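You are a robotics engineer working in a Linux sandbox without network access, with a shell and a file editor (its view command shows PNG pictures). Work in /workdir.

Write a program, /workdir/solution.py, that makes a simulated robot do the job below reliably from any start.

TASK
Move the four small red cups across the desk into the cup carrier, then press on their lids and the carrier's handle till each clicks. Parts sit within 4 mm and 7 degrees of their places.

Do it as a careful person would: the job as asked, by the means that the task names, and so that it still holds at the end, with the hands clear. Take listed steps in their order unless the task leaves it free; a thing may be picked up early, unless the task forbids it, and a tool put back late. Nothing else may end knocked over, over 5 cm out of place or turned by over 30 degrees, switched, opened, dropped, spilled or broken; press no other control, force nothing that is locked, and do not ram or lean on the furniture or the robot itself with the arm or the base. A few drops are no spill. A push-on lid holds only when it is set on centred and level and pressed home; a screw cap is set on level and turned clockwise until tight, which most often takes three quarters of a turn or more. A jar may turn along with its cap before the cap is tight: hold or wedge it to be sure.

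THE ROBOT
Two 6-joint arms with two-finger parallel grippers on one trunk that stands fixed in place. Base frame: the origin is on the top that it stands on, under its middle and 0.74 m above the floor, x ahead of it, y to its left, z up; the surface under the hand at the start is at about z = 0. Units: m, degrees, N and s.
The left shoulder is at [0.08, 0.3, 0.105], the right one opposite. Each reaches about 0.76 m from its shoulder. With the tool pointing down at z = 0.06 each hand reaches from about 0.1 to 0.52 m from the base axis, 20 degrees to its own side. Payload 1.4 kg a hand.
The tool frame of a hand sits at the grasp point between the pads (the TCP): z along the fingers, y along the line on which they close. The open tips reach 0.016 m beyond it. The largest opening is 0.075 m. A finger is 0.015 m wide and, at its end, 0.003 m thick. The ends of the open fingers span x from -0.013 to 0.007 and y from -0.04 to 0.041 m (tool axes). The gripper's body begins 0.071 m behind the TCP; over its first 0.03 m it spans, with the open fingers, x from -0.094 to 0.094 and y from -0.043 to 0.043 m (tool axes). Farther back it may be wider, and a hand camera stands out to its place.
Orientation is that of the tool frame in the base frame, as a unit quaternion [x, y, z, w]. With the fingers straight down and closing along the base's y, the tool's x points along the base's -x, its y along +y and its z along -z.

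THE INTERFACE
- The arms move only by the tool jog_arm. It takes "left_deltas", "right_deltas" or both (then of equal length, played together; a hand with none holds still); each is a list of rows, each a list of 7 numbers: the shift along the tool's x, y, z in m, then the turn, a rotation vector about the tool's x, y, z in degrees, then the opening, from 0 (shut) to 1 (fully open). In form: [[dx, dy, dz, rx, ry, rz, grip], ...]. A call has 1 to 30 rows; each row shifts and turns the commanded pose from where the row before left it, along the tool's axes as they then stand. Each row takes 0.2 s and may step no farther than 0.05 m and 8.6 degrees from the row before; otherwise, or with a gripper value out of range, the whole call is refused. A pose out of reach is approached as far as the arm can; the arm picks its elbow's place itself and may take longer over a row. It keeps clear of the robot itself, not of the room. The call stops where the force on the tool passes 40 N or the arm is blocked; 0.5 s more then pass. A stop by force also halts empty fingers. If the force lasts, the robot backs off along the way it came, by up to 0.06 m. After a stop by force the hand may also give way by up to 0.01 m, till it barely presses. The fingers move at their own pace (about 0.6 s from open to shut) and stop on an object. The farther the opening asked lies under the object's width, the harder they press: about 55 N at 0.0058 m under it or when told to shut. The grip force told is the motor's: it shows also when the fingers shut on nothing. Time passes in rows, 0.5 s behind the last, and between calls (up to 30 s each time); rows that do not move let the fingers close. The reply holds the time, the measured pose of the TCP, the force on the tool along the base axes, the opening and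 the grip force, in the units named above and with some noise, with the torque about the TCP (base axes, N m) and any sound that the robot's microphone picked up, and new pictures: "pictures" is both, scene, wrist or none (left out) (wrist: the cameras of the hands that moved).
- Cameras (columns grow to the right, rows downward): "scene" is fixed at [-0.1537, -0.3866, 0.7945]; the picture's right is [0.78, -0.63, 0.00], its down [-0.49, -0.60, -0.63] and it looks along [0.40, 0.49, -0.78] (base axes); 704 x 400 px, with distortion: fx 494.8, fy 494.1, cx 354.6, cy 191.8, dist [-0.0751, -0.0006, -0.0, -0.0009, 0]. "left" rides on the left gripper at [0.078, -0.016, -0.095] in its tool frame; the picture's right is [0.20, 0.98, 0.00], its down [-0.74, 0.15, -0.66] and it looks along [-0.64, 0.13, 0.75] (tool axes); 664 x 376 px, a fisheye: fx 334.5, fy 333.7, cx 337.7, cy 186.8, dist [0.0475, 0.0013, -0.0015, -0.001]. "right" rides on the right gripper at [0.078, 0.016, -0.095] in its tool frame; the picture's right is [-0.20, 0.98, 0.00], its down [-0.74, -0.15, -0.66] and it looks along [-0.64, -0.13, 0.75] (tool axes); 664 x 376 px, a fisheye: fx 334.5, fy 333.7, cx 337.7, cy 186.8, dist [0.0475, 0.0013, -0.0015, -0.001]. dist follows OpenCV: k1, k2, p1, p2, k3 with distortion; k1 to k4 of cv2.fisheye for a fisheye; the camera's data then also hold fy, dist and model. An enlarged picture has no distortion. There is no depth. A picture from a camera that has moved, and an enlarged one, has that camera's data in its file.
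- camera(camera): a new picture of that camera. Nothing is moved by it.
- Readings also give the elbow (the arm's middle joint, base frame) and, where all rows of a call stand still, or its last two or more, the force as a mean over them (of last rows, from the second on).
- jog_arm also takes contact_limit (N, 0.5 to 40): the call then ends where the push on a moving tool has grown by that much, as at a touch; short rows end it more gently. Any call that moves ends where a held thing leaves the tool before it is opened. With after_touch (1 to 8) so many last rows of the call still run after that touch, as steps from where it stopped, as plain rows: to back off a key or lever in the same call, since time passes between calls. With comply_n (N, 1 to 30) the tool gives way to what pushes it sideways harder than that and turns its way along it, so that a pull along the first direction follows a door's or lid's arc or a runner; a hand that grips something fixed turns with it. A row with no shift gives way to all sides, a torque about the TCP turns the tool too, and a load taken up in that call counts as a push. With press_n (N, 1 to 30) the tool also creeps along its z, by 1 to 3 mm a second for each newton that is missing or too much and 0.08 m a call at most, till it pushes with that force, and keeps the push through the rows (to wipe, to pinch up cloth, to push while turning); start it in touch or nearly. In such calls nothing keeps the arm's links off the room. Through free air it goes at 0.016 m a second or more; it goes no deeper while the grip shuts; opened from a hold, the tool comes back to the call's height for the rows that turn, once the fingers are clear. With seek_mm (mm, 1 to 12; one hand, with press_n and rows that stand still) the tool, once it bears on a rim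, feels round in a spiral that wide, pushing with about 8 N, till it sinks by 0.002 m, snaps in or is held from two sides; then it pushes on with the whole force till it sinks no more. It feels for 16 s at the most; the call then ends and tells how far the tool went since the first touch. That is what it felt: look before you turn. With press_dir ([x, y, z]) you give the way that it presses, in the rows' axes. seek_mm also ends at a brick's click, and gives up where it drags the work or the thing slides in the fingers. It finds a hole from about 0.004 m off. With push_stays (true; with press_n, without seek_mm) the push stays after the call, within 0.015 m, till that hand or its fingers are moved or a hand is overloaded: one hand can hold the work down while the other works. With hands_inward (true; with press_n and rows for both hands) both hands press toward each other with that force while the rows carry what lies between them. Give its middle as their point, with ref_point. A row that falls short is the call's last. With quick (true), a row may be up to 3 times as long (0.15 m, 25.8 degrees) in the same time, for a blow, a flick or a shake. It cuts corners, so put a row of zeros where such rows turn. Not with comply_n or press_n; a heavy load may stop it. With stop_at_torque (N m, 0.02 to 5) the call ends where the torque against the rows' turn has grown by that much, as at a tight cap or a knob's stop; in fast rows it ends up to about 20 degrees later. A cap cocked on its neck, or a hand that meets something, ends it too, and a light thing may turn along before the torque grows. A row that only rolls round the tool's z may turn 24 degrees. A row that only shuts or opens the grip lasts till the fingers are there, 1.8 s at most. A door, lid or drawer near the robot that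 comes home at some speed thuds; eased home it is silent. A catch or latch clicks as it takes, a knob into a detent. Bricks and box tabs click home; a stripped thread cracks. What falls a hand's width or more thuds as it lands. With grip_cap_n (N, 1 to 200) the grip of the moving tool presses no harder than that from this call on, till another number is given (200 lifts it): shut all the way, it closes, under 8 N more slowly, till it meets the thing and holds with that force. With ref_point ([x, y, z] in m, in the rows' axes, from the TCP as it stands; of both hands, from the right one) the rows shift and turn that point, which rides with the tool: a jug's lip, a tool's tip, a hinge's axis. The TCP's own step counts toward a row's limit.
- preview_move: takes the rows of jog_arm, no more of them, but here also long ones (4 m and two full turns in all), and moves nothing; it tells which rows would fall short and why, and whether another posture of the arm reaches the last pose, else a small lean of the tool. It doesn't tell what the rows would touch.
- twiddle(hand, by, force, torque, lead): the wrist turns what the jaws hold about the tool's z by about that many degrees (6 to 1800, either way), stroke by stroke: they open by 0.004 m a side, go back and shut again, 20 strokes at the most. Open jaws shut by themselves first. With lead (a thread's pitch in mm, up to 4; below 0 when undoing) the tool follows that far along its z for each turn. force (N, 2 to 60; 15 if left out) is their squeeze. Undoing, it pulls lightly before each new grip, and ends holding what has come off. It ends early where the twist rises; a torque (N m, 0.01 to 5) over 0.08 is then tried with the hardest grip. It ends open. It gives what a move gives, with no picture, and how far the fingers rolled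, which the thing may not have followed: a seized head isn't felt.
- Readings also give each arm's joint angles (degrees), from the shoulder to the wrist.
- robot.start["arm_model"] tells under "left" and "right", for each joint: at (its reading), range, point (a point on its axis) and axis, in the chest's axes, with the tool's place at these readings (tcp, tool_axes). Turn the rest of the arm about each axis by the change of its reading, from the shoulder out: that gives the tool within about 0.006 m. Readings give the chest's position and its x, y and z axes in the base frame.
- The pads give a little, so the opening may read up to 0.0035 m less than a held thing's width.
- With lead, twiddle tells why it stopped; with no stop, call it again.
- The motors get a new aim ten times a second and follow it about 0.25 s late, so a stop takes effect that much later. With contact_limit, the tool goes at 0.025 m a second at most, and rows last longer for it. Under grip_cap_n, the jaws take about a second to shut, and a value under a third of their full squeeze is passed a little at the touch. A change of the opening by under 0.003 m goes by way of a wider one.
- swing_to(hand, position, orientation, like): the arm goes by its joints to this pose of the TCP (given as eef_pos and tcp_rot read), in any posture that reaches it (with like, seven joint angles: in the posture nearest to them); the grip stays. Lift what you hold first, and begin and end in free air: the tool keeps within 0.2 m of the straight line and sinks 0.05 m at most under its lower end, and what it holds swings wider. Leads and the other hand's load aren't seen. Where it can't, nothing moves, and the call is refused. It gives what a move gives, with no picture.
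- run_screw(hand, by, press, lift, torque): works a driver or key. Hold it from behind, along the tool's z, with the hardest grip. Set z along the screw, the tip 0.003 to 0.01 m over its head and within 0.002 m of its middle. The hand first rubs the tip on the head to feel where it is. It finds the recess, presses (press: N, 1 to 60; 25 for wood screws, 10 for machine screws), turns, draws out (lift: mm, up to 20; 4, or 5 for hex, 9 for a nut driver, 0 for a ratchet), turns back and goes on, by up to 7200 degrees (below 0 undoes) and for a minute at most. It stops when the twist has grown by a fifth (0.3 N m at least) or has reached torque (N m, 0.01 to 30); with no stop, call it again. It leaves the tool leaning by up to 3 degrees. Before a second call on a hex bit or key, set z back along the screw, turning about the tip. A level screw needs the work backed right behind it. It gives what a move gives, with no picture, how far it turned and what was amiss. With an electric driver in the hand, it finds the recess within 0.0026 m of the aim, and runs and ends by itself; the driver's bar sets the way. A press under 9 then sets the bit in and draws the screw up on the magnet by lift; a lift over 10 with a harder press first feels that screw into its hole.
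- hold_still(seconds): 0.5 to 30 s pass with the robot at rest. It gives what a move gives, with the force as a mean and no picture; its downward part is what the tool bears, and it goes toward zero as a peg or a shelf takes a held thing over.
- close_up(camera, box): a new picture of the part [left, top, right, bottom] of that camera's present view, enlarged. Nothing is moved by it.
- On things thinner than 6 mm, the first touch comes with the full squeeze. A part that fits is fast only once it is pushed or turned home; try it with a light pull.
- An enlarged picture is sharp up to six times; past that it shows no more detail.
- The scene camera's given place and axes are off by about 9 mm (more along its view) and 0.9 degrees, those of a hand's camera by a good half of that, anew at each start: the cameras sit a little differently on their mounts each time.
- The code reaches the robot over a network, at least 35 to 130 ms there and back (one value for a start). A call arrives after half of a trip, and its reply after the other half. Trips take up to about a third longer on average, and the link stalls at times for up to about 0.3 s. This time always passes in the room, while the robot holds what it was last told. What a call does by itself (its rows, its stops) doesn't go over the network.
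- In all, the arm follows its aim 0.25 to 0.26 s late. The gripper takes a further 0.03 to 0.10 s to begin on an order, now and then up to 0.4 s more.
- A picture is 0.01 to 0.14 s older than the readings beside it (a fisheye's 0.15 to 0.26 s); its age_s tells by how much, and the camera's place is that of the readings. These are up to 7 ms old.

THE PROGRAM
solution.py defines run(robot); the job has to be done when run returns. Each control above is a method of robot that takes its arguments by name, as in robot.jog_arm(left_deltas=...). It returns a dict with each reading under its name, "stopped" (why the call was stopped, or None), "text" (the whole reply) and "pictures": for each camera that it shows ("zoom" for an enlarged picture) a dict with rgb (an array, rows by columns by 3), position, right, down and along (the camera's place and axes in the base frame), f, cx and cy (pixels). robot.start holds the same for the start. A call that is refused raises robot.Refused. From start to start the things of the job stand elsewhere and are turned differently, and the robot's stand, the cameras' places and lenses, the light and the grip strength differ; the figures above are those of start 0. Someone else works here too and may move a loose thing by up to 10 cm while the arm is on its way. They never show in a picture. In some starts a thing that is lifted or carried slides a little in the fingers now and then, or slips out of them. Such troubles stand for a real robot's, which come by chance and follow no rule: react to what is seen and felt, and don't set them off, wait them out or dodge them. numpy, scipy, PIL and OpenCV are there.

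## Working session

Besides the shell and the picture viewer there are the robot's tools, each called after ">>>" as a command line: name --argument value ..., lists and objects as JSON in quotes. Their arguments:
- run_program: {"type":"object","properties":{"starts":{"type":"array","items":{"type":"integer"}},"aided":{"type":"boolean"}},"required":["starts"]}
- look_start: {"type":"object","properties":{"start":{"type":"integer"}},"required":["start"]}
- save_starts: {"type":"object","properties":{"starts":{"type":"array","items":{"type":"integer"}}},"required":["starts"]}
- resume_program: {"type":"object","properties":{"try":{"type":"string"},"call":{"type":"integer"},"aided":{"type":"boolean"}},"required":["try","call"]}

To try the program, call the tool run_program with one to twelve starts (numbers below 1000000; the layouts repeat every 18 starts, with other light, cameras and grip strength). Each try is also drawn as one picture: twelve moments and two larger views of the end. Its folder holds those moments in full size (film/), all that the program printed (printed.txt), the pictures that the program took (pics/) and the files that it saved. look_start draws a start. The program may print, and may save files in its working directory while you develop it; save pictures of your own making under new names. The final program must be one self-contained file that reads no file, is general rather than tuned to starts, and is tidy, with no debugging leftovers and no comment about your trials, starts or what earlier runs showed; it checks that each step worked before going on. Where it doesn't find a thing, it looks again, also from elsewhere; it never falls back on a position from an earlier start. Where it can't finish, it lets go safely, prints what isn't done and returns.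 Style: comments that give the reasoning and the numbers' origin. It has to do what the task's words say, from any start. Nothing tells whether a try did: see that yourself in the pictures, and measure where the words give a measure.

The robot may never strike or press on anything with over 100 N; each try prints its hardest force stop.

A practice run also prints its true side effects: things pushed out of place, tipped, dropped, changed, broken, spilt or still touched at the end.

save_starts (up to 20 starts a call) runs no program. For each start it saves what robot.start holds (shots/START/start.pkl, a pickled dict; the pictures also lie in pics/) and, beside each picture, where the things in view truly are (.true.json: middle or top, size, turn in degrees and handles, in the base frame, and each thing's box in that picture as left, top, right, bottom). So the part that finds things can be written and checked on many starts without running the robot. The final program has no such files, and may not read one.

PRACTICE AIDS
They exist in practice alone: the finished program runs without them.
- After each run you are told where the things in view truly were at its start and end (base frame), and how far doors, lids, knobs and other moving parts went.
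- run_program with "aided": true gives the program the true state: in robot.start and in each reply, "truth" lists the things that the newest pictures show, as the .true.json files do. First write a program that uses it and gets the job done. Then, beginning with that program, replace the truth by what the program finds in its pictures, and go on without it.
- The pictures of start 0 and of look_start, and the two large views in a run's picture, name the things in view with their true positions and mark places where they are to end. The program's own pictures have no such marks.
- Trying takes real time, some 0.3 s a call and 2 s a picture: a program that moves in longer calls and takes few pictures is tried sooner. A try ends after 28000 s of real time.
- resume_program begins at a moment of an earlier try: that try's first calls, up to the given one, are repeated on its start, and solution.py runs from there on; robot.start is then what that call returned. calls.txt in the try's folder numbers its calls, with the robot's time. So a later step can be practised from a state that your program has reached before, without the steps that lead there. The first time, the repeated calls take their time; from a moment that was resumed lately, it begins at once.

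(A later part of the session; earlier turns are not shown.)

```bash
cd /workdir/dev; cat src/40_arm.py
```

```text
# ----------------------------------------------------------------------------------------- arm

class Arm:
    """One arm with its hand and camera. Its poses are the readings, corrected by what the camera saw."""
    joints = [0, 1, 3, 4, 5, 6]                # the third joint of the readings does not move
    opening, shut = 0.075, 0.002               # the widest gap, and one that no part leaves
    reversal = np.array([0.5, 1.5, 1.0, 0.6, 0.4, 0.2])      # how much a joint's turning back is shunned
    # Half the gears' play, measured against the camera. Gravity takes it up in the joints that it loads.
    backlash = np.array([0.15, 0.03, 0.02, 0.03, 0.1, 0.06]) * DEG

    def __init__(self, robot, side):
        self.robot, self.side = robot, side
        model, chest = robot.start['arm_model'][side], np.array(robot.start['chest position'])
        self.zero, self.limits = (np.radians(np.array(model[key])[self.joints]) for key in ('at', 'range'))
        self.pivots = np.array(model['point'])[self.joints] + chest
        self.axes = unit(np.array(model['axis'])[self.joints])
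        self.tool = Pose(model['tcp'] + chest, Rotation.from_matrix(np.array(model['tool_axes']).T).as_matrix())
        self.base = self.pivots[0] * (1, 1, 0)
        self.lead = np.zeros(6)                # command less reading, for each joint
        self.friction = np.ones(6)             # as a multiple of the usual; learnt from the moves
        self.bend = np.zeros(6)                # truth less reading, for each joint
        self.offset = np.zeros(3)              # truth less reading, for the arm's foot
        self.play = np.zeros(6)                # link less motor, for each joint
        self.went = np.zeros(6)                # by how much each joint turned in the last call
        self.grip, self.load, self.held, self.width, self.clicks = 1.0, None, None, 1.0, 0
        self.awake = False                     # whether it has looked round and is calibrated
        self.read(robot.start)
        self.mount = self.given_mount = self.reading.inverse() @ camera_pose(robot.start['pictures'][side])

    # Kinematics.

    def chain(self, angles):
        """The tool's pose at these joint angles, and its Jacobian."""
        frame, axes, pivots = Pose(), [], []
        for axis, pivot, angle in zip(self.axes, self.pivots, angles - self.zero):
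            axes.append(frame.R @ axis)
            pivots.append(frame(pivot))
            rotation = turn(axis * angle)
            frame = frame @ Pose(pivot - rotation @ pivot, rotation)
        tool = frame @ self.tool
        return tool, np.vstack([np.cross(axes, tool.p - pivots).T, np.transpose(axes)])

    def solve(self, pose, angles=None, margin=2.5 * DEG):
        """Joint angles that bring the tool to this pose, or None if it is out of reach."""
        angles = self.zero if angles is None else angles
        for _ in range(25):
            tool, jacobian = self.chain(angles)
            tool = self.corrected(tool, jacobian)
            error = pose.less(tool)
            if length(error) < 3e-5:
                within = (angles > self.limits[:, 0] + margin) & (angles < self.limits[:, 1] - margin)
                return angles if within.all() and 40 * DEG < angles[2] < 150 * DEG else None
            step = np.linalg.solve(jacobian.T @ jacobian + 1e-5 * np.eye(6), jacobian.T @ error)
            angles = angles + step / max(1, np.abs(step).max() / 0.4)
        return None

    def corrected(self, tool, jacobian, way=1):
        shift, rotation = (jacobian @ self.bend).reshape(2, 3)
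        return tool.moved(way * (shift + self.offset), way * rotation)

    def bearing(self, point):
        return heading(point - self.base)

    def reachable(self, pose, angles=None):
        """The pose, leaning outward (about the load's foot) as far as the wrist's limit asks, and its angles."""
        axis, pivot = turn(self.bearing(pose.p) * Z) @ -Y, pose(self.held.p) if self.load else pose.p
        for lean in np.arange(0, 45, 1.5) * DEG:
            leaning = Pose(pivot, turn(lean * axis)) @ pose.moved(-pivot)
            solution = self.solve(leaning, angles)
            if solution is not None:
                return leaning, solution
        raise Setback(f'the {self.side} hand cannot reach {pose.p.round(3)}')

    def between(self, a, b, share):
        """A pose on the straight line; the hand turns with the arm, so that the wrist stays in range."""
        p = a.p + share * (b.p - a.p)
        first, last = (turn(-self.bearing(end.p) * Z) @ end.R for end in (a, b))
        return Pose(p, turn(self.bearing(p) * Z) @ turn(share * turn_vector(last @ first.T)) @ first)

    # Readings and pictures.

    def read(self, reply):
        def value(name):
            return np.array(reply[f'{self.side}_{name}'], float)
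        self.reading = Pose(value('eef_pos'), Rotation.from_quat(value('tcp_rot')).as_matrix())
        self.angles = np.radians(value('joint angles')[self.joints])
        self.gap, self.force = float(value('finger_gap')), value('contact_force')
        self.jacobian = self.chain(self.angles)[1]
        self.clicks += any(sound in str(reply.get('heard')) for sound in ('click', 'snap'))
        return reply

    @property
    def pose(self):
        return self.corrected(self.reading.moved(*(self.jacobian @ self.play).reshape(2, 3)), self.jacobian)

    def snapshot(self):
        picture = self.robot.camera(camera=self.side)['pictures'][self.side]
        self.reading = camera_pose(picture) @ self.given_mount.inverse()
        return picture, self.reading.moved(*(self.jacobian @ self.play).reshape(2, 3)), self.jacobian, self.gap

    def view(self, snapshot=None, loaded=True):
        """What the hand's camera sees, with the hand itself and its load masked."""
        picture, reading, jacobian, gap = snapshot or self.snapshot()
        tool = self.corrected(reading, jacobian)
        view = View(picture, tool @ self.mount)
        for side in (-1, 1):
            corners = np.array(Fingers(gap).corners(side))
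            for section in range(corners.shape[1] - 1):
                view.hide(tool(corners[:, section:section + 2].reshape(-1, 3)))
        view.hide(tool(grid((-0.094, -0.04, 0.007), np.linspace(-0.07, 0.07, 5), (-0.08, -0.069))))
        if self.load and loaded:
            view.hide(view.outline(Squeezed(self.load, self.width), tool @ self.held)[0])
        return view

    def calibrate(self, snapshots):
        """Finds how the camera really sits, from the open fingers in pictures with different backgrounds."""
        picture = dict(snapshots[0][0], rgb=np.max([snapshot[0]['rgb'] for snapshot in snapshots], 0))
        fingers = View(picture, self.mount).fit(Fingers(snapshots[0][3]), Pose(), [0.005] * 3 + [0.006] * 3, 0.013)
        if fingers.support < 0.6:
            raise Setback(f'the {self.side} camera does not show its fingers')
        self.mount = fingers.inverse() @ self.mount

    def anchor(self, sightings, guess, known):
        """Finds the joints' errors from sightings of one thing that lies level on the mat; returns its pose.

        A sighting is a snapshot and the thing's pose in the camera's frame. The guess may be known to be right.
        """
        def level(x):
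            return Pose((*(guess.p[:2] + x[9:11]), MAT), turn((heading(guess.R[:, 0]) + x[11]) * Z))

        def misfit(x):
            self.bend, self.offset = x[:6], x[6:9]
            misses = [(self.corrected(*snapshot[1:3]) @ self.mount @ pose).less(level(x)) for snapshot, pose in sightings]
            # The wrist's joints are off the most. In the arm's first pose the fingertips are off the least.
            tips = self.corrected(*self.chain(self.zero)).p - self.tool.p
            return np.r_[np.ravel(misses / np.repeat((0.002, 0.5 * DEG), 3)), tips / 0.005,
                         self.bend / np.repeat((0.7 * DEG, 2.5 * DEG), 3), known * x[9:] / (0.002, 0.002, 0.5 * DEG)]

        best = least_squares(misfit, np.zeros(12), x_scale=0.01, loss='soft_l1', f_scale=2).x
        self.bend, self.offset = best[:6], best[6:9]
        return level(best)

    # Moves.

    def slack(self, point):
        """How far friction lets each joint trail its command; the shoulder's grows with the reach."""
        shoulder = max(2.5 * length((point - self.base)[:2]), 0.35)
        return np.array([0.25, shoulder, 0.75, 0.55, 0.45, 0.5]) * DEG * self.friction

    def jog(self, rows, **options):
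        """Plays rows of shift and turn, which nothing should stop, and checks that the load is still there."""
        before, rows = self.reading, [[*map(float, row), self.grip] for row in rows]
        for first in range(0, len(rows), 30):
            reply = self.read(self.robot.jog_arm(**{f'{self.side}_deltas': rows[first:first + 30]}, **options))
            if reply['stopped'] or 'out of reach' in reply['text']:
                self.lead = np.zeros(6)
                raise Setback(f'the {self.side} hand did not get where it was sent')
        self.went = np.linalg.solve(self.jacobian, self.reading.less(before))
        self.lead = self.lead - self.went
        self.play = np.clip(self.play - self.went, -self.backlash, self.backlash)
        if self.load and self.gap < self.shut:
            name, self.load = self.load.name, None
            raise Setback(f'the {name} slipped out of the fingers')

    def wait(self, rows, **options):
        self.jog([np.zeros(6)] * rows, **options)

    def move(self, *corners, step=0.03, touch=False):
        """Goes through these poses in straight lines, slowing at each.

        With touch the last pose may lie beyond a stop: the soft joints turn the rest of the way into
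        a push of about 0.7 N a millimetre, which lasts till the next move.
        """
        start, play, rows = self.pose, self.play, []
        command = self.reading.moved(*(self.jacobian @ self.lead).reshape(2, 3))
        lead = np.clip(self.lead, -self.slack(start.p), self.slack(start.p))
        # The model's angles differ a little from the read ones, so the path is taken from the model alone.
        solution = self.solve(start, self.angles, -5 * DEG)
        angles = moved_to = self.angles if solution is None else solution
        for corner in corners:
            corner = self.reachable(corner, angles)[0]
            size = max(length(corner.p - start.p) / step, length(corner.less(start)[3:]) / (5 * DEG))
            count = int(np.ceil(1.3 * size + 0.5 * (size > 0.3) + 1e-6))
            for share in np.arange(1, count + 1) / count:
                share -= 0.5 * np.sin(2 * np.pi * share) / (2 * np.pi)
                pose, angles = self.reachable(self.between(start, corner, share), angles)
                # Each joint's command runs ahead by its slack, in the direction in which it goes.
                moving, way = np.abs(angles - moved_to) > 0.1 * DEG, np.sign(angles - moved_to)
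                lead = np.where(moving, way * self.slack(pose.p), lead)
                play = np.where(moving, -way * self.backlash, play)
                moved_to = np.where(moving, angles, moved_to)
                jacobian = self.chain(angles)[1]
                aim = self.corrected(pose, jacobian, -1).moved(*(jacobian @ (lead - play)).reshape(2, 3))
                # A row may step 0.05 m and 8.6 degrees at the most.
                parts = int(max(length(aim.p - command.p) / 0.048, length(aim.less(command)[3:]) / (8.3 * DEG))) + 1
                for left in range(parts, 0, -1):
                    change = command.inverse() @ aim
                    shift, rotation = change.p / left, turn_vector(change.R) / left
                    rows.append(np.r_[shift, rotation / DEG])
                    command = command @ Pose(shift, turn(rotation))
            start = corner
        self.jog(rows + [np.zeros(6)])
        self.play = play if len(corners) > 1 else self.play
        self.lead = lead + touch * np.linalg.solve(self.jacobian, start.less(self.pose))

    def nudge(self, error, jacobian):
        """One small step against an error that is scaled, like the Jacobian, by what is tolerated.

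        A joint that turns back must first cross its dead band, which is known only roughly. So the step
        uses as few joints as will do, prefers those that go on as they went, and falls a little short.
        """
        options = []
        for used in grid(*[(False, True)] * 6)[1:]:
            part, step = jacobian[:, used] * DEG, np.zeros(6)
            step[used] = np.linalg.solve(part.T @ part + 0.3 * np.eye(used.sum()), part.T @ error) * DEG
            cost = length(error - jacobian @ step) ** 2 + 0.15 * used.sum() + self.reversal @ (step * self.lead < 0)
            options.append((cost, step))
        step = min(options, key=lambda option: option[0])[1]
        way, slack, was = np.sign(step), self.slack(self.reading.p), self.lead
        back = way * was < 0
        ahead = np.where(back, slack - 0.12 * DEG, np.maximum(slack, way * was + 0.06 * DEG * (way * was > slack)))
        self.lead = np.where(way != 0, step + self.play + way * (ahead + self.backlash), was)
        row = (self.jacobian @ (self.lead - was)).reshape(2, 3) @ self.reading.R / 2
        self.jog([np.r_[row[0], row[1] / DEG]] * 2 + [np.zeros(6)] * 2)
        # A joint that has moved stands at the edge of its band, which tells how wide that is.
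        went = way * self.went > 0.07 * DEG
        self.friction *= np.where(went, np.clip(way * self.lead / slack, 0.5, 1.8) ** 0.2, 1)
        self.friction = np.clip(self.friction, 0.4, 2.5)
        self.lead = np.where(went, way * self.slack(self.reading.p), self.lead)

    def settle(self, pose, within, point=np.zeros(3)):
        """Goes to a pose nearby and makes up for what friction leaves at a point of the tool frame."""
        pose = self.reachable(pose, self.angles)[0]
        if length(pose(point) - self.pose(point)) > 0.006 or length(pose.less(self.pose)[3:]) > 2.5 * DEG:
            self.move(pose, step=0.01)
        # Height and turns matter less than the place over the desk.
        tolerance = np.array([within, within, 0.003, 1.4 * DEG, 1.4 * DEG, 2 * DEG])
        for _ in range(4):
            now, jacobian = self.pose, self.jacobian.copy()
            error = np.r_[pose(point) - now(point), pose.less(now)[3:]] / tolerance
            if length(error) < 1.4:
                break
            jacobian[:3] += np.cross(jacobian[3:].T, now.R @ point).T
            self.nudge(error, jacobian / tolerance[:, None])

    def fingers(self, gap, **options):
        self.grip = float(np.clip(gap / self.opening, 0, 1))
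        self.wait(3, **options)

    def cloud(self, gap, loaded=True):
        """Points on the hand, its camera and its load, in the tool frame, for keeping clear of things."""
        fingers = np.array([Fingers(gap).corners(side) for side in (-1, 1)])
        points = [fingers.reshape(-1, 3), (fingers[:, :2] + fingers[:, 2:]).reshape(-1, 3) / 2,
                  grid(np.linspace(-0.094, 0.006, 6), np.linspace(-0.045, 0.045, 5), (-0.06,)),
                  self.mount.p + grid((-0.04, -0.01, 0.018), (-0.012, 0.012), (-0.005, 0.011))]
        # The wrist is a round body whose axis runs 0.044 m behind the fingers.
        points.append(hoops((0.035, -0.08), (0.035, -0.13), (0.035, -0.18)) - 0.044 * X)
        return np.vstack(points + [self.held(self.load.hull)] if self.load and loaded else points)
```

```bash
cd /workdir/dev; cat src/50_desk.py
```

```text
# ---------------------------------------------------------------------------------------- desk

class Desk:
    """What is known of the things on the desk, and the ways and grasps that keep clear of them."""
    area = (-0.02, 0.62, -0.30, 0.58)          # what the arms can reach of it: x, x, y, y
    robot = [(0, 0, 0.055, 1.0), (0.06, 0.3, 0.05, 0.2), (0.06, -0.3, 0.05, 0.2)]    # mast and arms' feet

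    def __init__(self):
        self.carrier, self.at, self.home = Carrier(), None, None
        self.loose = {CUP: [], LID: [], HANDLE: []}
        self.tried = []                        # tool poses of the grasps so far; one that failed is shunned

    def fixtures(self, points):
        """Distance to the leaflet and to the next kit, which stand fixed about the carrier's first place.

        The leaflet is a sloping board 0.42 m wide whose foot is 0.21 m behind the carrier; the next
        kit's parts, up to 0.055 m high, begin 0.31 m to its right.
        """
        x, y, z = np.moveaxis(points - self.home * (1, 1, 0), -1, 0)
        leaflet = np.maximum((0.21 + 0.5 * z - x) * 0.89, np.abs(y - 0.015) - 0.22)
        return np.minimum(leaflet, np.max([y + 0.31, -0.06 - x, z - 0.055], 0))

    def may_hold(self, shape, point):
        """Whether a loose thing can stand there: not in the carrier, on the robot or in the leaflet's print."""
        within = self.at.inverse()(point)
        if np.abs(within[:2]).max() < self.carrier.radius + 0.012:
            return within[2] > 0.008 and all(
                length(within - place) > 0.02 for other, place in self.carrier.parts if other is shape)
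        return (all(length(point[:2] - post[:2]) > post[2] + 0.015 for post in self.robot)
                and self.fixtures(point * (1, 1, 0)) > 0)

    def note(self, view, shape, area=None, z=MAT, trusted=True):
        """Enters the things of this shape that the view shows at about that height, and returns them."""
        yaws = np.arange(0, 180, 20) * DEG if shape is HANDLE else (0,)
        found = [pose for pose in view.find(shape, area or self.area, z, yaws) if self.may_hold(shape, pose.p)]
        for pose in found:
            same = [old for old in self.loose[shape] if length((old.p - pose.p)[:2]) < 0.045]
            if trusted or not same:
                self.loose[shape] = [old for old in self.loose[shape] if old not in same] + [pose]
        return found

    def note_all(self, view, trusted=True):
        for shape in self.loose:
            if self.carrier.empty(shape):
                self.note(view, shape, trusted=trusted)

    def forget(self, shape, point):
        self.loose[shape] = [old for old in self.loose[shape] if length((old.p - point)[:2]) > 0.045]

    def posts(self, without=None):
        """Everything in the way as upright cylinders (x, y, radius, top), but for what stands at a point."""
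        things = [(shape, pose) for shape, poses in self.loose.items() for pose in poses]
        posts = list(self.robot)
        if self.at:
            things += [(shape, self.at @ Pose(place)) for shape, place in self.carrier.parts]
            posts += [(*p[:2], 0.04, MAT + self.carrier.height) for p in self.at(grid(*[(-0.047, 0, 0.047)] * 2, (0,)))]
        for shape, pose in things:
            if without is not None and length((pose.p - without)[:2]) < 0.03:
                continue
            if shape is HANDLE:
                posts += [(*p[:2], 0.008, pose.p[2] + shape.height) for p in pose(grid(np.linspace(-0.03, 0.03, 7), (0,), (0,)))]
            else:
                posts.append((*pose.p[:2], shape.radius, pose.p[2] + shape.height))
        return np.array(posts)

    def clearance(self, points, without=None):
        posts = self.posts(without)
        beside = length(points[:, None, :2] - posts[:, :2]) - posts[:, 2]
        above = points[:, 2:] - posts[:, 3]
        gaps = np.where((beside > 0) & (above > 0), np.hypot(beside, above), np.maximum(beside, above))
        return min(gaps.min(), self.fixtures(points).min()) if self.at else gaps.min()

    def route(self, arm, goal):
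        """Corners of a way up, across and down to the goal: the shortest that clears everything by 0.02 m."""
        start, cloud, options = arm.pose, arm.cloud(arm.gap), []
        middle = arm.between(start, goal, 0.5)
        outward = turn(arm.bearing(middle.p) * Z) @ X
        lowest = max(start.p[2], goal.p[2])
        for top in np.arange(lowest, max(lowest, 0.23) + 0.005, 0.02):
            for bow in (0, -0.05, -0.1, 0.05):
                corners = [start, middle.moved(bow * outward), goal] if bow else [start, goal]
                try:
                    corners = [arm.reachable(pose.moved((top - pose.p[2]) * Z), arm.angles)[0] for pose in corners]
                except Setback:
                    continue
                legs = list(zip(corners, corners[1:]))
                poses = [arm.between(a, b, share) for a, b in legs for share in np.linspace(0, 1, 13)]
                clear = min(self.clearance(pose(cloud)) for pose in poses)
                cost = sum(length(b.p - a.p) for a, b in legs) + 2 * top + 30 * max(0.02 - clear, 0)
                options.append((cost, corners))
                if clear >= 0.02:
                    break
            if options and clear >= 0.02:
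                break
        if not options:
            raise Setback(f'the {arm.side} hand has no way to {goal.p.round(3)}')
        corners = min(options, key=lambda option: option[0])[1]
        # A rise or a descent of a few millimetres is made on the way across.
        return corners[int(corners[0].p[2] - start.p[2] < 0.004):-1] + [corners[-1]] * int(
            corners[-1].p[2] - goal.p[2] > 0.004) + [goal]

    def grasp(self, arm, thing, seat):
        """The best way for this arm to hold the thing, and to bring it to its seat.

        Returns its cost, about 1 for each millimetre of room that is lacking, and the tool's pose in the
        thing's frame; or infinity and None.
        """
        shape, bearing = seat.shape, arm.bearing(thing.p)
        cloud, options, frame = arm.cloud(arm.opening, loaded=False), [], gripping_frame(shape, thing)
        yaws = (0, np.pi) if shape is HANDLE else bearing + np.arange(-90, 91, 15) * DEG
        for pitch, yaw in grid((10, 15, 20, 25, 30), yaws):
            hold = pinch(shape, yaw, pitch * DEG)
            tool = frame @ hold
            clear = min(self.clearance(tool(cloud) + rise * Z, thing.p) for rise in (0, 0.03))
            aside = np.arccos(np.cos(heading(-tool.R[:, 0]) - bearing)) / DEG
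            # On a lid that lies aslant the closing line should be level, or a finger lands on the mat.
            slant = abs(tool.R[2, 1]) / DEG
            cost = abs(pitch - 14) / 5 + aside / 30 + slant / 2 + 1000 * max(0.015 - clear, 0)
            cost += 3 * sum(length(tool.less(old) / np.repeat((0.02, 12 * DEG), 3)) < 1 for old in self.tried)
            options.append((cost, hold, pitch * DEG))
        # The robot stops an arm that passes within 0.11 m of the mast, or reaches that near the other's foot.
        room = min(length(np.linspace(arm.base, thing.p, 20)[:, :2]).min() - 0.115,
                   length((thing.p - arm.base * (1, -1, 1))[:2]) - 0.18)
        for cost, hold, pitch in sorted(options, key=lambda option: option[0]):
            poses = [(frame @ hold).moved(rise * Z) for rise in (-0.008, 0.03)]
            if shape is not HANDLE:
                place = self.at(seat.place) + (shape.entry + 0.015) * Z
                poses.append(Pose(place) @ pinch(shape, arm.bearing(place), pitch - 2 * DEG))
            if all(arm.solve(pose) is not None for pose in poses):
                return cost + 300 * max(-room, 0), hold
        return np.inf, None


def around(point, reach):
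    return point[0] - reach, point[0] + reach, point[1] - reach, point[1] + reach


def gripping_frame(shape, thing):
    """A thing's pose; for a round one without its spin, which the camera cannot see."""
    return thing if shape is HANDLE else Pose(thing.p, turn(swing(Z, thing.R[:, 2])))


def pinch(shape, yaw, pitch):
    """The tool's pose in the frame of a thing that it holds."""
    if shape is CUP:
        # The rim is the widest part; it lies 23 mm above the fingertips, which leaves it room to slide.
        point, height = np.array([-0.006, 0, -0.007]), CUP.height
    elif shape is LID:
        # The skirt is only 6 mm high, so the tips go down to the desk; they touch 3 mm before they seem to.
        point, height = np.array([0, 0, 0.013]), 0.003 + 0.003 * np.cos(pitch) + 0.0055 * np.sin(pitch)
    else:
        # The pads lie across both bars of the loop, so that it cannot swing.
        point, height = np.array([-0.004, 0, 0]), 0.083
    axes = pointing(yaw, pitch)
    return Pose(height * Z - axes @ point, axes)
```

```bash
cd /workdir/dev; cat src/60_job.py; cat debug.py; cat build.sh
```

```text
# ----------------------------------------------------------------------------------------- job

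class Job:
    high = 0.18                                # the fingertips pass over the handle, the tallest thing
    patience = 20                              # setbacks before the job is given up
    tries = 4                                  # misses at a seat before the part is grasped anew

    def __init__(self, robot):
        self.robot, self.desk = robot, Desk()
        self.left, self.right = Arm(robot, 'left'), Arm(robot, 'right')
        self.arm = self.left                   # the arm at work; the other one waits at its side
        self.origin, self.seat = None, None    # where its load comes from, and where it is to go
        self.misses = 0                        # how often that load has not gone in
        self.visits = []                       # which arm went for a thing, and where

    # Looking about.

    def lookout(self, bearing, aside=0, radius=0.18):
        """A high pose from where the camera sees outward; the bearing counts toward the other arm."""
        way = -DEG if self.arm is self.left else DEG
        p = self.arm.base + radius * turn(bearing * way * Z) @ X + self.high * Z
        return Pose(p, pointing((bearing + aside) * way, 10 * DEG))

    def go(self, goal):
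        self.arm.move(*self.desk.route(self.arm, goal))

    def park(self):
        self.go(self.lookout(-25, radius=0.22))

    def use(self, arm):
        """Makes this the arm at work."""
        if arm is not self.arm:
            self.park()
            self.arm = arm
        if not arm.awake:
            self.wake()

    def wake(self):
        """Looks round, and calibrates the camera by its fingers and the joints by the carrier."""
        arm, desk, snapshots, sightings = self.arm, self.desk, [], []
        for bearing in (-20, 10, 40) if arm is self.left else (-10, 20, 50):
            self.go(self.lookout(bearing))
            arm.wait(1)
            snapshots.append(arm.snapshot())
        arm.calibrate(snapshots)
        seen = place = self.find_carrier()
        # Sightings from far and near, and with the hand turned, tell the joints' errors apart.
        snapshots.insert(0, arm.snapshot())
        for aside in (-35, 35):
            self.go(self.vantage(seen(desk.carrier.height * Z), self.high, aside))
            snapshots.append(arm.snapshot())
        # The arms' readings differ by a centimetre or two; much more means that the carrier was moved.
        known = desk.at is not None and length((seen.p - desk.at.p)[:2]) < 0.04
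        for snapshot in snapshots[:1] + snapshots[:0:-1]:
            view = arm.view(snapshot)
            found = view.fit(desk.carrier, place, (0.01, 0.01, 0.01, 0.03, 0.03, 0.04), 0.022)
            if found.support > desk.carrier.support and found.seen > 0.3:
                sightings.append((snapshot, view.pose.inverse() @ found))
                place = arm.anchor(sightings, desk.at if known else seen, known)
        if not sightings:
            raise Setback('the carrier is not where it was')
        desk.at = place
        desk.home = desk.at.p if desk.home is None else desk.home
        for snapshot in snapshots[1:]:
            desk.note_all(arm.view(snapshot))
        arm.awake = True

    def find_carrier(self):
        """The carrier's pose as seen from here, or else from one lookout after another."""
        desk = self.desk
        yaws = np.arange(-45, 45, 6) * DEG + (heading(desk.at.R[:, 0]) if desk.at else 0)
        for place in (None, (20,), (45,), (65,), (40, 0, 0.26), (10, 0, 0.26)):
            if place:
                self.go(self.lookout(*place))
            view = self.arm.view()
            # A wrist that is off by 4 degrees makes it seem 0.018 m higher or lower.
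            for rise in (0, -0.018, 0.018):
                for pose in view.find(desk.carrier, (0.1, 0.52, -0.2, 0.42), MAT + rise, yaws):
                    # The plate looks the same every quarter turn; only the slot tells which way it lies.
                    slot = grid((-0.0055, 0.0055), (0,), (desk.carrier.height,))
                    quarters = [pose, pose @ Pose(R=turn(np.pi / 2 * Z))][:1 if desk.at else 2]
                    return max(quarters, key=lambda quarter: view.cues_at(quarter(slot))[:, DARK].sum())
        raise Failed('the carrier was not found')

    def track(self, view, search):
        """Measures the carrier anew; tells whether it was about where it had been."""
        desk = self.desk
        seen = view.fit(desk.carrier, desk.at, (0.006, 0.006, 0.005, 0.012, 0.012, 0.025), search)
        if seen.support > 0.45:
            desk.at = seen
        return seen.support > 0.45

    def survey(self):
        """Lifts both hands over everything, parks the right one, and finds the things of the job."""
        for arm in (self.left, self.right):
            arm.move(arm.pose.moved((self.high - arm.pose.p[2]) * Z - 0.02 * X))
        self.arm = self.right
        self.use(self.left)
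        self.glance()
        # The tall things must be known before a hand goes low.
        self.look_for(CUP)
        self.look_for(HANDLE)

    def glance(self):
        """Adds what the fixed camera shows; the carrier in its picture tells how far off it sits."""
        desk, picture = self.desk, self.robot.start['pictures']['scene']
        corners = View(picture, camera_pose(picture)).pixels(grid(desk.area[:2], desk.area[2:], (0, 0.1)))
        size = picture['rgb'].shape[1::-1]
        box = np.r_[np.clip(corners.min(0), 0, size), np.clip(corners.max(0), 0, size)]
        picture = self.robot.close_up(camera='scene', box=[int(side) for side in box])['pictures']['zoom']
        view = View(picture, camera_pose(picture))
        seen = view.fit(desk.carrier, desk.at, (0.02, 0.02, 0.015, 0.012, 0.012, 0.02), 0.045)
        if seen.support > 0.55:
            view.pose = desk.at @ seen.inverse() @ view.pose
            desk.note_all(view, trusted=False)

    def look_for(self, shape):
        """Looks from one place after another, until a loose thing is known for each of the shape's seats."""
        left, right, desk = self.left, self.right, self.desk
        # The last ones look across, at what stands close to the arm's foot or in the hand's shadow.
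        places = [(left, 40), (left, 0), (left, 70), (left, -35), (right, 50), (right, 15), (right, 80),
                  (left, -30, 80, 0.25), (left, 30, -80, 0.25), (left, 35, 70, 0.3)]
        for arm, *place in places:
            if len(desk.loose[shape]) >= len(desk.carrier.empty(shape)):
                return
            self.use(arm)
            self.go(self.lookout(*place))
            desk.note_all(arm.view())
            if len(desk.loose[shape]) < len(desk.carrier.empty(shape)):
                self.glance()
        if not desk.loose[shape]:
            raise Failed(f'no loose {shape.name} was found')

    def vantage(self, point, height, aside=0):
        """A pose at this height from where the point shows in the free part of the picture."""
        arm, poses = self.arm, []
        yaw = arm.bearing(point) + aside * DEG
        for back in np.arange(0, 0.2, 0.008):
            pose = Pose(point * (1, 1, 0) - back * turn(yaw * Z) @ X + height * Z, pointing(yaw, 10 * DEG))
            if poses and length((pose.p - arm.base)[:2]) < 0.17:
                break
            with suppress(Setback):
                poses.append(arm.reachable(pose)[0])
                # The picture begins 9 degrees off the tool's z axis, and the fingers begin at 35.
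                if swing(Z, unit((poses[-1].inverse()(point) - arm.mount.p) * (1, 0, 1)))[1] < -24 * DEG:
                    break
        if not poses:
            raise Setback(f'the {arm.side} hand cannot look at {point.round(3)}')
        return poses[-1]

    def look_at(self, point, height, aside=0):
        self.go(self.vantage(point, height, aside))
        return self.arm.view()

    def sits(self, view, seat):
        """Whether the view shows the seat's part at its place, to within the task's 4 mm and 7 degrees."""
        place = self.desk.at @ Pose(seat.place)
        seen = view.fit(seat.shape, place, [0.003] * 3 + [0.06] * 3, 0.004)
        # A bare rim has nearly a lid's outline, but not its colour.
        return (seen.support > 0.45 and length(seen.p - place.p) < 0.004 and length(seen.less(place)[3:]) < 7 * DEG
                and (seat.shape is not LID or view.coloured(LID, seen)))

    def review(self):
        """Looks down on the carrier, and corrects the list of what sits in it or has fallen on it."""
        desk, seats = self.desk, self.desk.carrier.seats
        height = self.high + 0.03 + 0.02 * (self.arm.load is HANDLE)
        view = self.look_at(desk.at(0.065 * Z), height)
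        if not self.track(view, 0.014):
            desk.at = self.find_carrier()
            view = self.look_at(desk.at(0.065 * Z), height)
            self.track(view, 0.014)
        if self.arm.load:
            return
        # A part that had been seated counts as gone only if it fails to show from other sides too.
        shown = {seat for seat in seats if self.sits(view, seat)}
        for aside in (-35, 35):
            # Under a lid a cup hardly shows.
            shown |= {cup for cup, lid in zip(seats[:4], seats[4:]) if lid in shown}
            if doubtful := [seat for seat in seats if seat.filled and seat not in shown]:
                view = self.look_at(desk.at(0.065 * Z), height, aside)
                self.track(view, 0.014)
                shown |= {seat for seat in doubtful if self.sits(view, seat)}
        # Only a click fills a seat for a lid or the handle; a cup needs none.
        for seat in seats:
            seat.filled = seat in shown and (seat.filled or seat.shape is CUP)
        desk.note_all(view)
        for shape, z in ((CUP, desk.carrier.height), (LID, CUP.height)):
            if len(desk.loose[shape]) < len(desk.carrier.empty(shape)):
                desk.note(view, shape, around(desk.at.p, desk.carrier.radius), desk.at.p[2] + z)

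    # Taking.

    def choose(self, shape):
        """Which arm takes which loose thing to which seat."""
        desk, seats, options = self.desk, self.desk.carrier.empty(shape), []
        # The left arm reaches every seat. It fills the far holes first, so that it never reaches over a cup,
        # and leaves the lids near the right arm for last.
        away = self.left.base if shape is CUP else self.right.base
        far = max(seats, key=lambda seat: length(desk.at(seat.place) - away))
        near = min(seats, key=lambda seat: length(desk.at(seat.place) - self.right.base))
        for thing in desk.loose[shape]:
            # Each visit in vain makes another thing or the other arm likelier; changing arms costs about as much.
            left, right = (desk.grasp(arm, thing, seat)[0] + 2 * (arm is self.right)
                           + 2 * sum(other is arm and length(place - thing.p) < 0.03 for other, place in self.visits)
                           for arm, seat in ((self.left, far), (self.right, near)))
            # The right arm goes first, since it reaches only the nearer seats.
            if right < left:
                options.append((right - 10 - 10 * (left == np.inf), self.right, thing, near))
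            elif left < np.inf:
                options.append((left + 10 * length(thing.p - self.left.base), self.left, thing, far))
        if not options:
            desk.loose[shape] = []
            raise Setback(f'no {shape.name} is within reach')
        _, arm, thing, seat = min(options, key=lambda option: option[0])
        self.visits.append((arm, thing.p))
        return arm, thing, seat

    def fetch(self, shape):
        """Chooses a loose thing, looks at it from close by, and picks it up."""
        desk = self.desk
        if not desk.loose[shape]:
            self.look_for(shape)
        arm, thing, self.seat = self.choose(shape)
        self.use(arm)
        view = self.look_at(thing(shape.height / 2 * Z), max(thing.p[2], MAT) + shape.height + 0.06)
        desk.forget(shape, thing.p)
        found = desk.note(view, shape, around(thing.p, 0.03), thing.p[2])
        desk.note_all(view)
        hold = desk.grasp(arm, found[0], self.seat)[1] if found else None
        if not hold:
            raise Setback(f'a {shape.name} is not where it was')
        self.take(shape, found[0], hold)

    def follow(self, shape, thing, search):
        """The thing's pose in a new picture."""
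        now = self.arm.view().fit(shape, thing, (0.006, 0.006, 0.004, 0.04, 0.04, 0.04), search)
        if now.support < 0.5:
            self.desk.forget(shape, thing.p)
            raise Setback(f'a {shape.name} is not where it was')
        return now

    def take(self, shape, thing, hold):
        """Brings the open fingers down round the thing in steps, looking before each, and lifts it."""
        arm = self.arm
        over = shape.height + 0.019 - hold.p[2]                    # the rise that puts the tips at its top
        self.desk.tried.append(gripping_frame(shape, thing) @ hold)
        self.go((gripping_frame(shape, thing) @ hold).moved((over + 0.025) * Z))
        thing = self.follow(shape, thing, 0.014)
        arm.settle((gripping_frame(shape, thing) @ hold).moved((over + 0.005) * Z), 0.002)
        thing = self.follow(shape, thing, 0.008)
        # The tips stay off the desk while the hand is centred: there they would stick.
        lift = 0.006 * Z * (shape is LID)
        for _ in range(2):
            arm.settle((gripping_frame(shape, thing) @ hold).moved(lift), 0.0014)
            thing = self.follow(shape, thing, 0.005)
            grasp = gripping_frame(shape, thing) @ hold
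            if length((grasp.p + lift - arm.pose.p) * (1, 1, 0.5)) < 0.0026:
                break
        if shape is LID:
            arm.move(grasp.moved(-0.0045 * Z), step=0.006, touch=True)
        arm.held, arm.width = arm.pose.inverse() @ gripping_frame(shape, thing), np.median(shape.widths)
        if shape is not HANDLE:                # a round thing's y axis is taken along the closing line
            arm.held.R = arm.held.R @ turn((heading(arm.held.R[1]) - np.pi / 2) * Z)
        self.origin = arm.pose @ arm.held
        # Under 8 N the fingers close slowly, and do not flick what the first of them meets.
        arm.fingers(0, grip_cap_n=CUP.squeeze)
        arm.fingers(0, grip_cap_n=shape.squeeze)
        self.desk.forget(shape, thing.p)
        if not shape.gaps[0] < arm.gap < shape.gaps[1]:
            raise Setback(f'the fingers did not close on the {shape.name}')
        arm.load = shape
        arm.move(arm.pose.moved(0.028 * Z), step=0.012)
        # If it does not sit as it was meant to, it is set down again at once.
        meant, self.misses = arm.held, self.tries
        self.inspect()
        if shape is not HANDLE and length(arm.held.less(meant)[:5] / (0.008, 0.008, 0.008, 0.2, 0.2)) > 1:
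            raise Setback(f'the {shape.name} slid in the fingers')
        self.misses = 0

    def inspect(self, sunk=0.0):
        """Measures how the load sits in the fingers; returns the view, with the load masked."""
        arm, shape = self.arm, self.arm.load
        snapshot = arm.snapshot()
        view, tool = arm.view(snapshot, loaded=False), arm.pose
        # Between flat pads it stays centred; it can slide along them and swing about the closing line.
        # A lid can also ride up one of them.
        spread = (0.003, 0.002, 0.003, 0.06 if shape is LID else 0.02, 0.06, 0.02)

        def best(guesses, widths, search):
            fits = [(view.fit(Squeezed(shape, width, sunk), guess, spread, search, tool.R), width)
                    for guess in guesses for width in widths]
            return max(fits, key=lambda fit: fit[0].merit)

        seen, width = best([tool @ arm.held], shape.widths, 0.005)
        if seen.support < 0.65:
            guesses = [(tool @ Pose(R=turn(angle * DEG * Y)) @ arm.held).moved(slide * Z)
                       for angle, slide in grid(range(-30, 31, 6), (-0.016, 0, 0.016))]
            seen, width = best([best([seen, *guesses], [arm.width], 0.012)[0]], shape.widths, 0)
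        if seen.support < 0.45 or shape is LID and abs(seen.R[:, 2] @ tool.R[:, 1]) > np.sin(8 * DEG):
            self.misses += 2
            raise Setback(f'the {shape.name} does not sit in the fingers as it should')
        arm.held, arm.width = tool.inverse() @ seen, width
        return arm.view(snapshot)

    # Placing.

    def carry(self, rise):
        """The tool pose at which the load stands square over its seat, turned no more than needed."""
        arm = self.arm
        # Should the pictures mislead, later tries feel round the seat by about the width of its chamfer.
        aside = 0.0018 * turn(self.misses * np.pi / 2 * Z) @ X * (self.misses > 1)
        place, load = self.desk.at @ Pose(self.seat.place + aside + rise * Z), arm.pose @ arm.held
        if arm.load is HANDLE:
            axes = place.R @ turn(np.pi * Z * (place.R[:, 0] @ load.R[:, 0] < 0))
        else:
            axes = turn(swing(load.R[:, 2], place.R[:, 2])) @ load.R
        return Pose(place.p, axes) @ arm.held.inverse()

    def offset(self):
        """Where the load's foot is, from its seat."""
        return self.desk.at.inverse()(self.arm.pose(self.arm.held.p)) - self.seat.place

    def approach(self):
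        """Like carry at the seat, with the hand turned about a round load to where it has most room."""
        arm, place, level = self.arm, self.desk.at(self.seat.place), self.carry(0)
        options, cloud = [], arm.cloud(arm.gap + 0.012, loaded=False)
        for aside in () if arm.load is HANDLE else np.arange(-45, 46, 15):
            spin = turn((arm.bearing(place) + aside * DEG - heading(-level.R[:, 0])) * Z)
            tool = Pose(place + spin @ (level.p - place), spin @ level.R)
            if arm.solve(tool.moved((arm.load.entry + 0.008) * Z)) is not None:
                options.append((abs(aside) / 30 - 1000 * min(self.desk.clearance(tool(cloud), place), 0.012), tool))
        return min(options, key=lambda option: option[0])[1] if options else level

    def align(self):
        """Brings the load's foot down over its seat in stages, looking before each."""
        arm, entry, stages = self.arm, self.arm.load.entry, self.arm.load.stages
        self.go(self.approach().moved((entry + stages[0]) * Z))
        for count in range(1, len(stages) + 4):
            # Lower down, the shadows in the cup would be taken for a lid's own edges.
            view = self.inspect() if arm.load is not LID or count == 1 else arm.view()
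            if not self.track(view, 0.014 if count == 1 else 0.005):
                raise Setback('the carrier is not where it was')
            last = count >= len(stages) - 1
            aim = self.carry(entry + stages[min(count, len(stages) - 1)])
            miss = aim(arm.held.p) - arm.pose(arm.held.p)
            # The joints stick and slip by 0.3 degrees, or 1.3 mm: less than that cannot be made up for.
            if last and length(miss[:2]) < 0.0013 and abs(miss[2]) < 0.008:
                break
            arm.settle(aim, 0.0008 if last else 0.0014, arm.held.p)

    def enter(self):
        """Lowers the handle's tab into its slot, pushing with 8 N at the most; tells whether it went in."""
        for depth in (0.006, 0.009, 0.012):
            self.arm.move(self.carry(HANDLE.entry - depth), step=0.005, touch=True)
            # A tab that is caught on the plate drives the hand aside.
            if length(self.offset()[:2]) > 0.005:
                return False
            if self.offset()[2] < HANDLE.entry - 0.004:
                return True
        return False

    def lower(self):
        """Lowers a cup into its hole, and on to just over the floor; tells whether it got there."""
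        # A cup that is caught slides in the fingers at 3 N, which is lost in the friction: only the camera tells.
        for rise, step in ((CUP.entry - 0.009, 0.005), (0.003, 0.008)):
            self.arm.move(self.carry(rise), step=step)
            self.track(self.inspect(sunk=CUP.entry - rise), 0.004)
            if length(self.offset()[:2]) > 0.005 or self.offset()[2] > rise + 0.006:
                return False
        return True

    def press(self):
        """Presses the load home, harder each time up to about 20 N; tells whether it clicked."""
        arm, clicks = self.arm, self.arm.clicks
        try:
            for depth in (0, 0.008, 0.016, 0.026):
                if arm.clicks == clicks and arm.force[2] < 25:
                    arm.move(self.carry(-depth), step=0.012 if depth else 0.005, touch=True)
            arm.move(arm.pose)                 # takes the push off, or the hand would lunge when it lets go
        except Setback:
            if arm.clicks == clicks:
                raise
        return arm.clicks > clicks

    def let_go(self, height):
        """Opens the fingers a little, rises to this height, and only there opens them wide."""
        arm = self.arm
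        arm.load = None
        # A last step of only a few millimetres would not be made, so it is made at once.
        gap = arm.gap + 0.013 if arm.gap < 0.057 else arm.opening
        if arm.grip < 1:
            arm.fingers(gap)
        if arm.pose.p[2] < height - 0.01:
            arm.move(arm.pose.moved((height - arm.pose.p[2]) * Z), step=0.015)
        if arm.grip < 1:
            arm.fingers(arm.opening)

    def put(self):
        """Brings the load home, lets go of it, and checks that it stays."""
        shape, seat = self.arm.load, self.seat
        self.align()
        if not (self.lower() if shape is CUP else (shape is LID or self.enter()) and self.press()):
            self.misses += 1
            raise Setback(f'the {shape.name} did not go home')
        seat.filled = True
        self.let_go(self.desk.at(seat.place)[2] + shape.height + 0.04)
        view = self.arm.view()
        if not (self.track(view, 0.006) and self.sits(view, seat)):
            raise Setback(f'the {shape.name} is not seen in its seat')

    def put_back(self):
        """Sets the load down where it was taken from."""
        arm, shape = self.arm, self.arm.load
        self.go((self.origin @ arm.held.inverse()).moved(0.035 * Z))
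        with suppress(Setback):
            self.inspect()
        tool = self.origin @ arm.held.inverse()
        arm.settle(tool.moved(0.022 * Z), 0.001, arm.held.p)
        arm.move(tool.moved(-0.003 * Z), step=0.008, touch=True)
        arm.move(arm.pose)
        self.desk.loose[shape].append(self.origin)
        self.let_go(self.high)

    # The whole job.

    def recover(self):
        """Gets the hand clear after a setback, and finds out how things stand."""
        arm, desk = self.arm, self.desk
        arm.wait(4)                            # fingers that have lost their load shut meanwhile
        if arm.load:
            arm.move(arm.pose.moved(max(arm.load.entry + 0.03 - self.offset()[2], 0.02) * Z), step=0.012)
            # A new grasp may do better; the handle has only the one, and stands badly by itself.
            if self.misses < self.tries or arm.load is HANDLE:
                return self.review()
            self.put_back()
        self.let_go(self.high)
        if arm.awake:
            desk.note_all(arm.view())
            self.review()
        for seat in desk.carrier.empty()[:1]:
            self.look_for(seat.shape)

    def work(self):
        """Fills the seats in the task's order, and looks them all over at the end."""
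        carrier = self.desk.carrier
        while carrier.empty():
            if not self.arm.load:
                self.fetch(carrier.empty()[0].shape)
            self.put()
            if not carrier.empty():
                self.review()

    def persist(self):
        """Works on through setbacks; returns why it gave up, or None."""
        for setbacks in range(self.patience):
            try:
                if not self.left.awake:
                    self.survey()
                elif setbacks:
                    self.recover()
                return self.work()
            except (Setback, self.robot.Refused) as setback:
                reason = setback
                print(f'Trying again: {setback}.')
            except Failed as failure:
                return failure
        return reason

    def withdraw(self):
        """Leaves the hand empty and clear of the work."""
        for _ in range(3):
            try:
                if self.arm.load:
                    self.put_back()
                self.let_go(self.high)
                return self.park()
            except (Setback, self.robot.Refused) as setback:
                print(f'While withdrawing: {setback}.')


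def run(robot):
    job = Job(robot)
    reason = job.persist()
    job.withdraw()
    names = [seat.shape.name for seat in job.desk.carrier.empty()]
    if reason:
        print(f'Not done, since {reason}. Not in place: {", ".join(names) or "none known"}.')
    else:
        print('Done: the four cups are in the carrier, and their lids and the handle have clicked home.')


# ---- development wrapper ----
import pickle as _pk, traceback as _tb, sys as _sys, time as _time
_f = open('log.txt', 'w'); _V = []; _N = [0]; _JOB = []; _CALLS = []
def _fmt(x): return str(np.round(x, 1).tolist()).replace(' ', '') if isinstance(x, np.ndarray) else str(x)
def P(*a): print(*map(_fmt, a), file=_f, flush=True)
def _who(n=2):
    out = []; f = _sys._getframe(n)
    while f and len(out) < 2:
        nm = f.f_code.co_name
        if nm[0] not in '_<' and nm not in ('jog', 'snapshot', 'run', 'wait', 'best'): out.append(nm)
        f = f.f_back
    return '<'.join(out)
class _Proxy:
    def __init__(s, r): s._r = r; s.start = r.start; s.Refused = r.Refused
    def __getattr__(s, name):
        def _call(**k):
            r = getattr(s._r, name)(**k); _N[0] += 1; _CALLS.append((name, k, {a: b for a, b in r.items() if a != 'pictures'}))
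            side = 'right' if 'right_deltas' in k or k.get('camera') == 'right' else 'left'
            extra = [l for l in r['text'].split('\n') if l and not l.startswith(('left_', 'right_', 'chest', 'time', 'left joints', 'right joints'))]
            if name == 'jog_arm':
                P(f'#{_N[0]}', r['time'], side[0], _who(), f'n{len(k[side + "_deltas"])}', np.array(r[side + '_eef_pos']) * 1e3, 'F', np.array(r[side + '_contact_force']), 'gap %.1f %.0fN' % (r[side + '_finger_gap'] * 1e3, r[side + '_gripper_force']),
                  *[f'{a}={b}' for a, b in k.items() if not a.endswith(('deltas', 'dir'))], r['stopped'] or '', *extra)
            elif name not in ('camera', 'close_up'): P(f'#{_N[0]}', name, *extra)
            return r
        return _call
_vi = View.__init__
def _init(s, picture, pose):
    _vi(s, picture, pose); s.n = _N[0]; s.pic = picture; s.fits = []; _flush(); _V.append(s)
View.__init__ = _init
_fit = View.fit
def _myfit(s, shape, guess, spread, search=0.0, axes=np.eye(3)):
    p = _fit(s, shape, guess, spread, search, axes); w = _who()
    if not w.startswith('find') or p.support > shape.support:
        P(f'   v{s.n}', w, getattr(shape, 'name', 0) or (f'held{shape.scale[1]:.3f}' if hasattr(shape, 'scale') else 'fingers'), p.p * 1e3, 'd', (p.p - guess.p) * 1e3, 'tilt', swing(Z, p.R[:, 2])[:2] / DEG, 'yaw %.1f' % (heading(p.R[:, 0]) / DEG), 'sup %.2f/%.2f seen %.2f' % (p.support, p.merit, p.seen), 'sd', p.spread[:3] * 1e3)
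        Pn, Nn, Cn = s.outline(shape, p); off, sc, found, shown = s.edges(Pn, Nn, Cn, 2)
        s.fits.append((type(shape).__name__, p.p, p.R, s.pixels(Pn)[shown], (found & (np.abs(off) < 1))[shown], guess.p, guess.R))
    return p
View.fit = _myfit
_DUMP = []
def _flush():
    while _V:
        v = _V.pop(0)
        if not v.fits and (not v.n or v.pic is _JOB[0].robot.start['pictures']['scene']): continue
        _DUMP.append(dict(n=v.n, pic={k: x for k, x in v.pic.items() if k != 'rgb'}, jpg=cv2.imencode('.png', v.pic['rgb'])[1], p=v.pose.p, R=v.pose.R, fits=v.fits, hidden=np.packbits(v.cues[..., HIDDEN] > 0)))
_mv = Arm.move
def _move(s, *c, **k):
    _mv(s, *c, **k); e = c[-1]
    _f.seek(_f.tell() - 1); P(' err', (s.pose.p - e.p) * 1e3, 'rot', turn_vector(s.pose.R @ e.R.T) / DEG, *(['off', _JOB[0].offset() * 1e3] if s.load and length(_JOB[0].offset()) < 0.05 else []))
Arm.move = _move
_nd = Arm.nudge
def _nudge(s, e, J):
    _nd(s, e, J); _f.seek(_f.tell() - 1); P(' e', length(e[:2]).round(1), length(e).round(1), 'went', s.went / DEG)
Arm.nudge = _nudge
def _sb(s, *a):
    Exception.__init__(s, *a)
    if _who().split('<')[0] != 'reachable' or 'route' not in _who(): P('!!', *a, _who())
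Setback.__init__ = _sb
_ji = Job.__init__
def _jinit(s, robot): _ji(s, robot); _JOB.append(s)
Job.__init__ = _jinit
_run = run
def run(robot):
    t = _time.process_time()
    try: _run(_Proxy(robot))
    except BaseException: P(*[l.strip() for l in _tb.format_exc().splitlines() if not l.startswith('    ')][-5:]); print(_tb.format_exc().splitlines()[-1])
    finally:
        _flush(); _pk.dump(_DUMP, open('views.pkl', 'wb')); _pk.dump(({a: b for a, b in robot.start.items() if a != 'pictures'}, _CALLS), open('calls.pkl', 'wb'))
        for a in (_JOB[0].left, _JOB[0].right): P(a.side, 'bend', a.bend / DEG, 'offset', a.offset * 1e3, 'mount', a.mount.p * 1e3, 'clicks', a.clicks, 'fric', a.friction)
        P('cpu', round(_time.process_time() - t), 'calls', _N[0])
#!/bin/bash
cd /workdir; cat dev/src/[0-9]*.py "$@" > solution.py; python3 -c "import ast;ast.parse(open('solution.py').read())"
```

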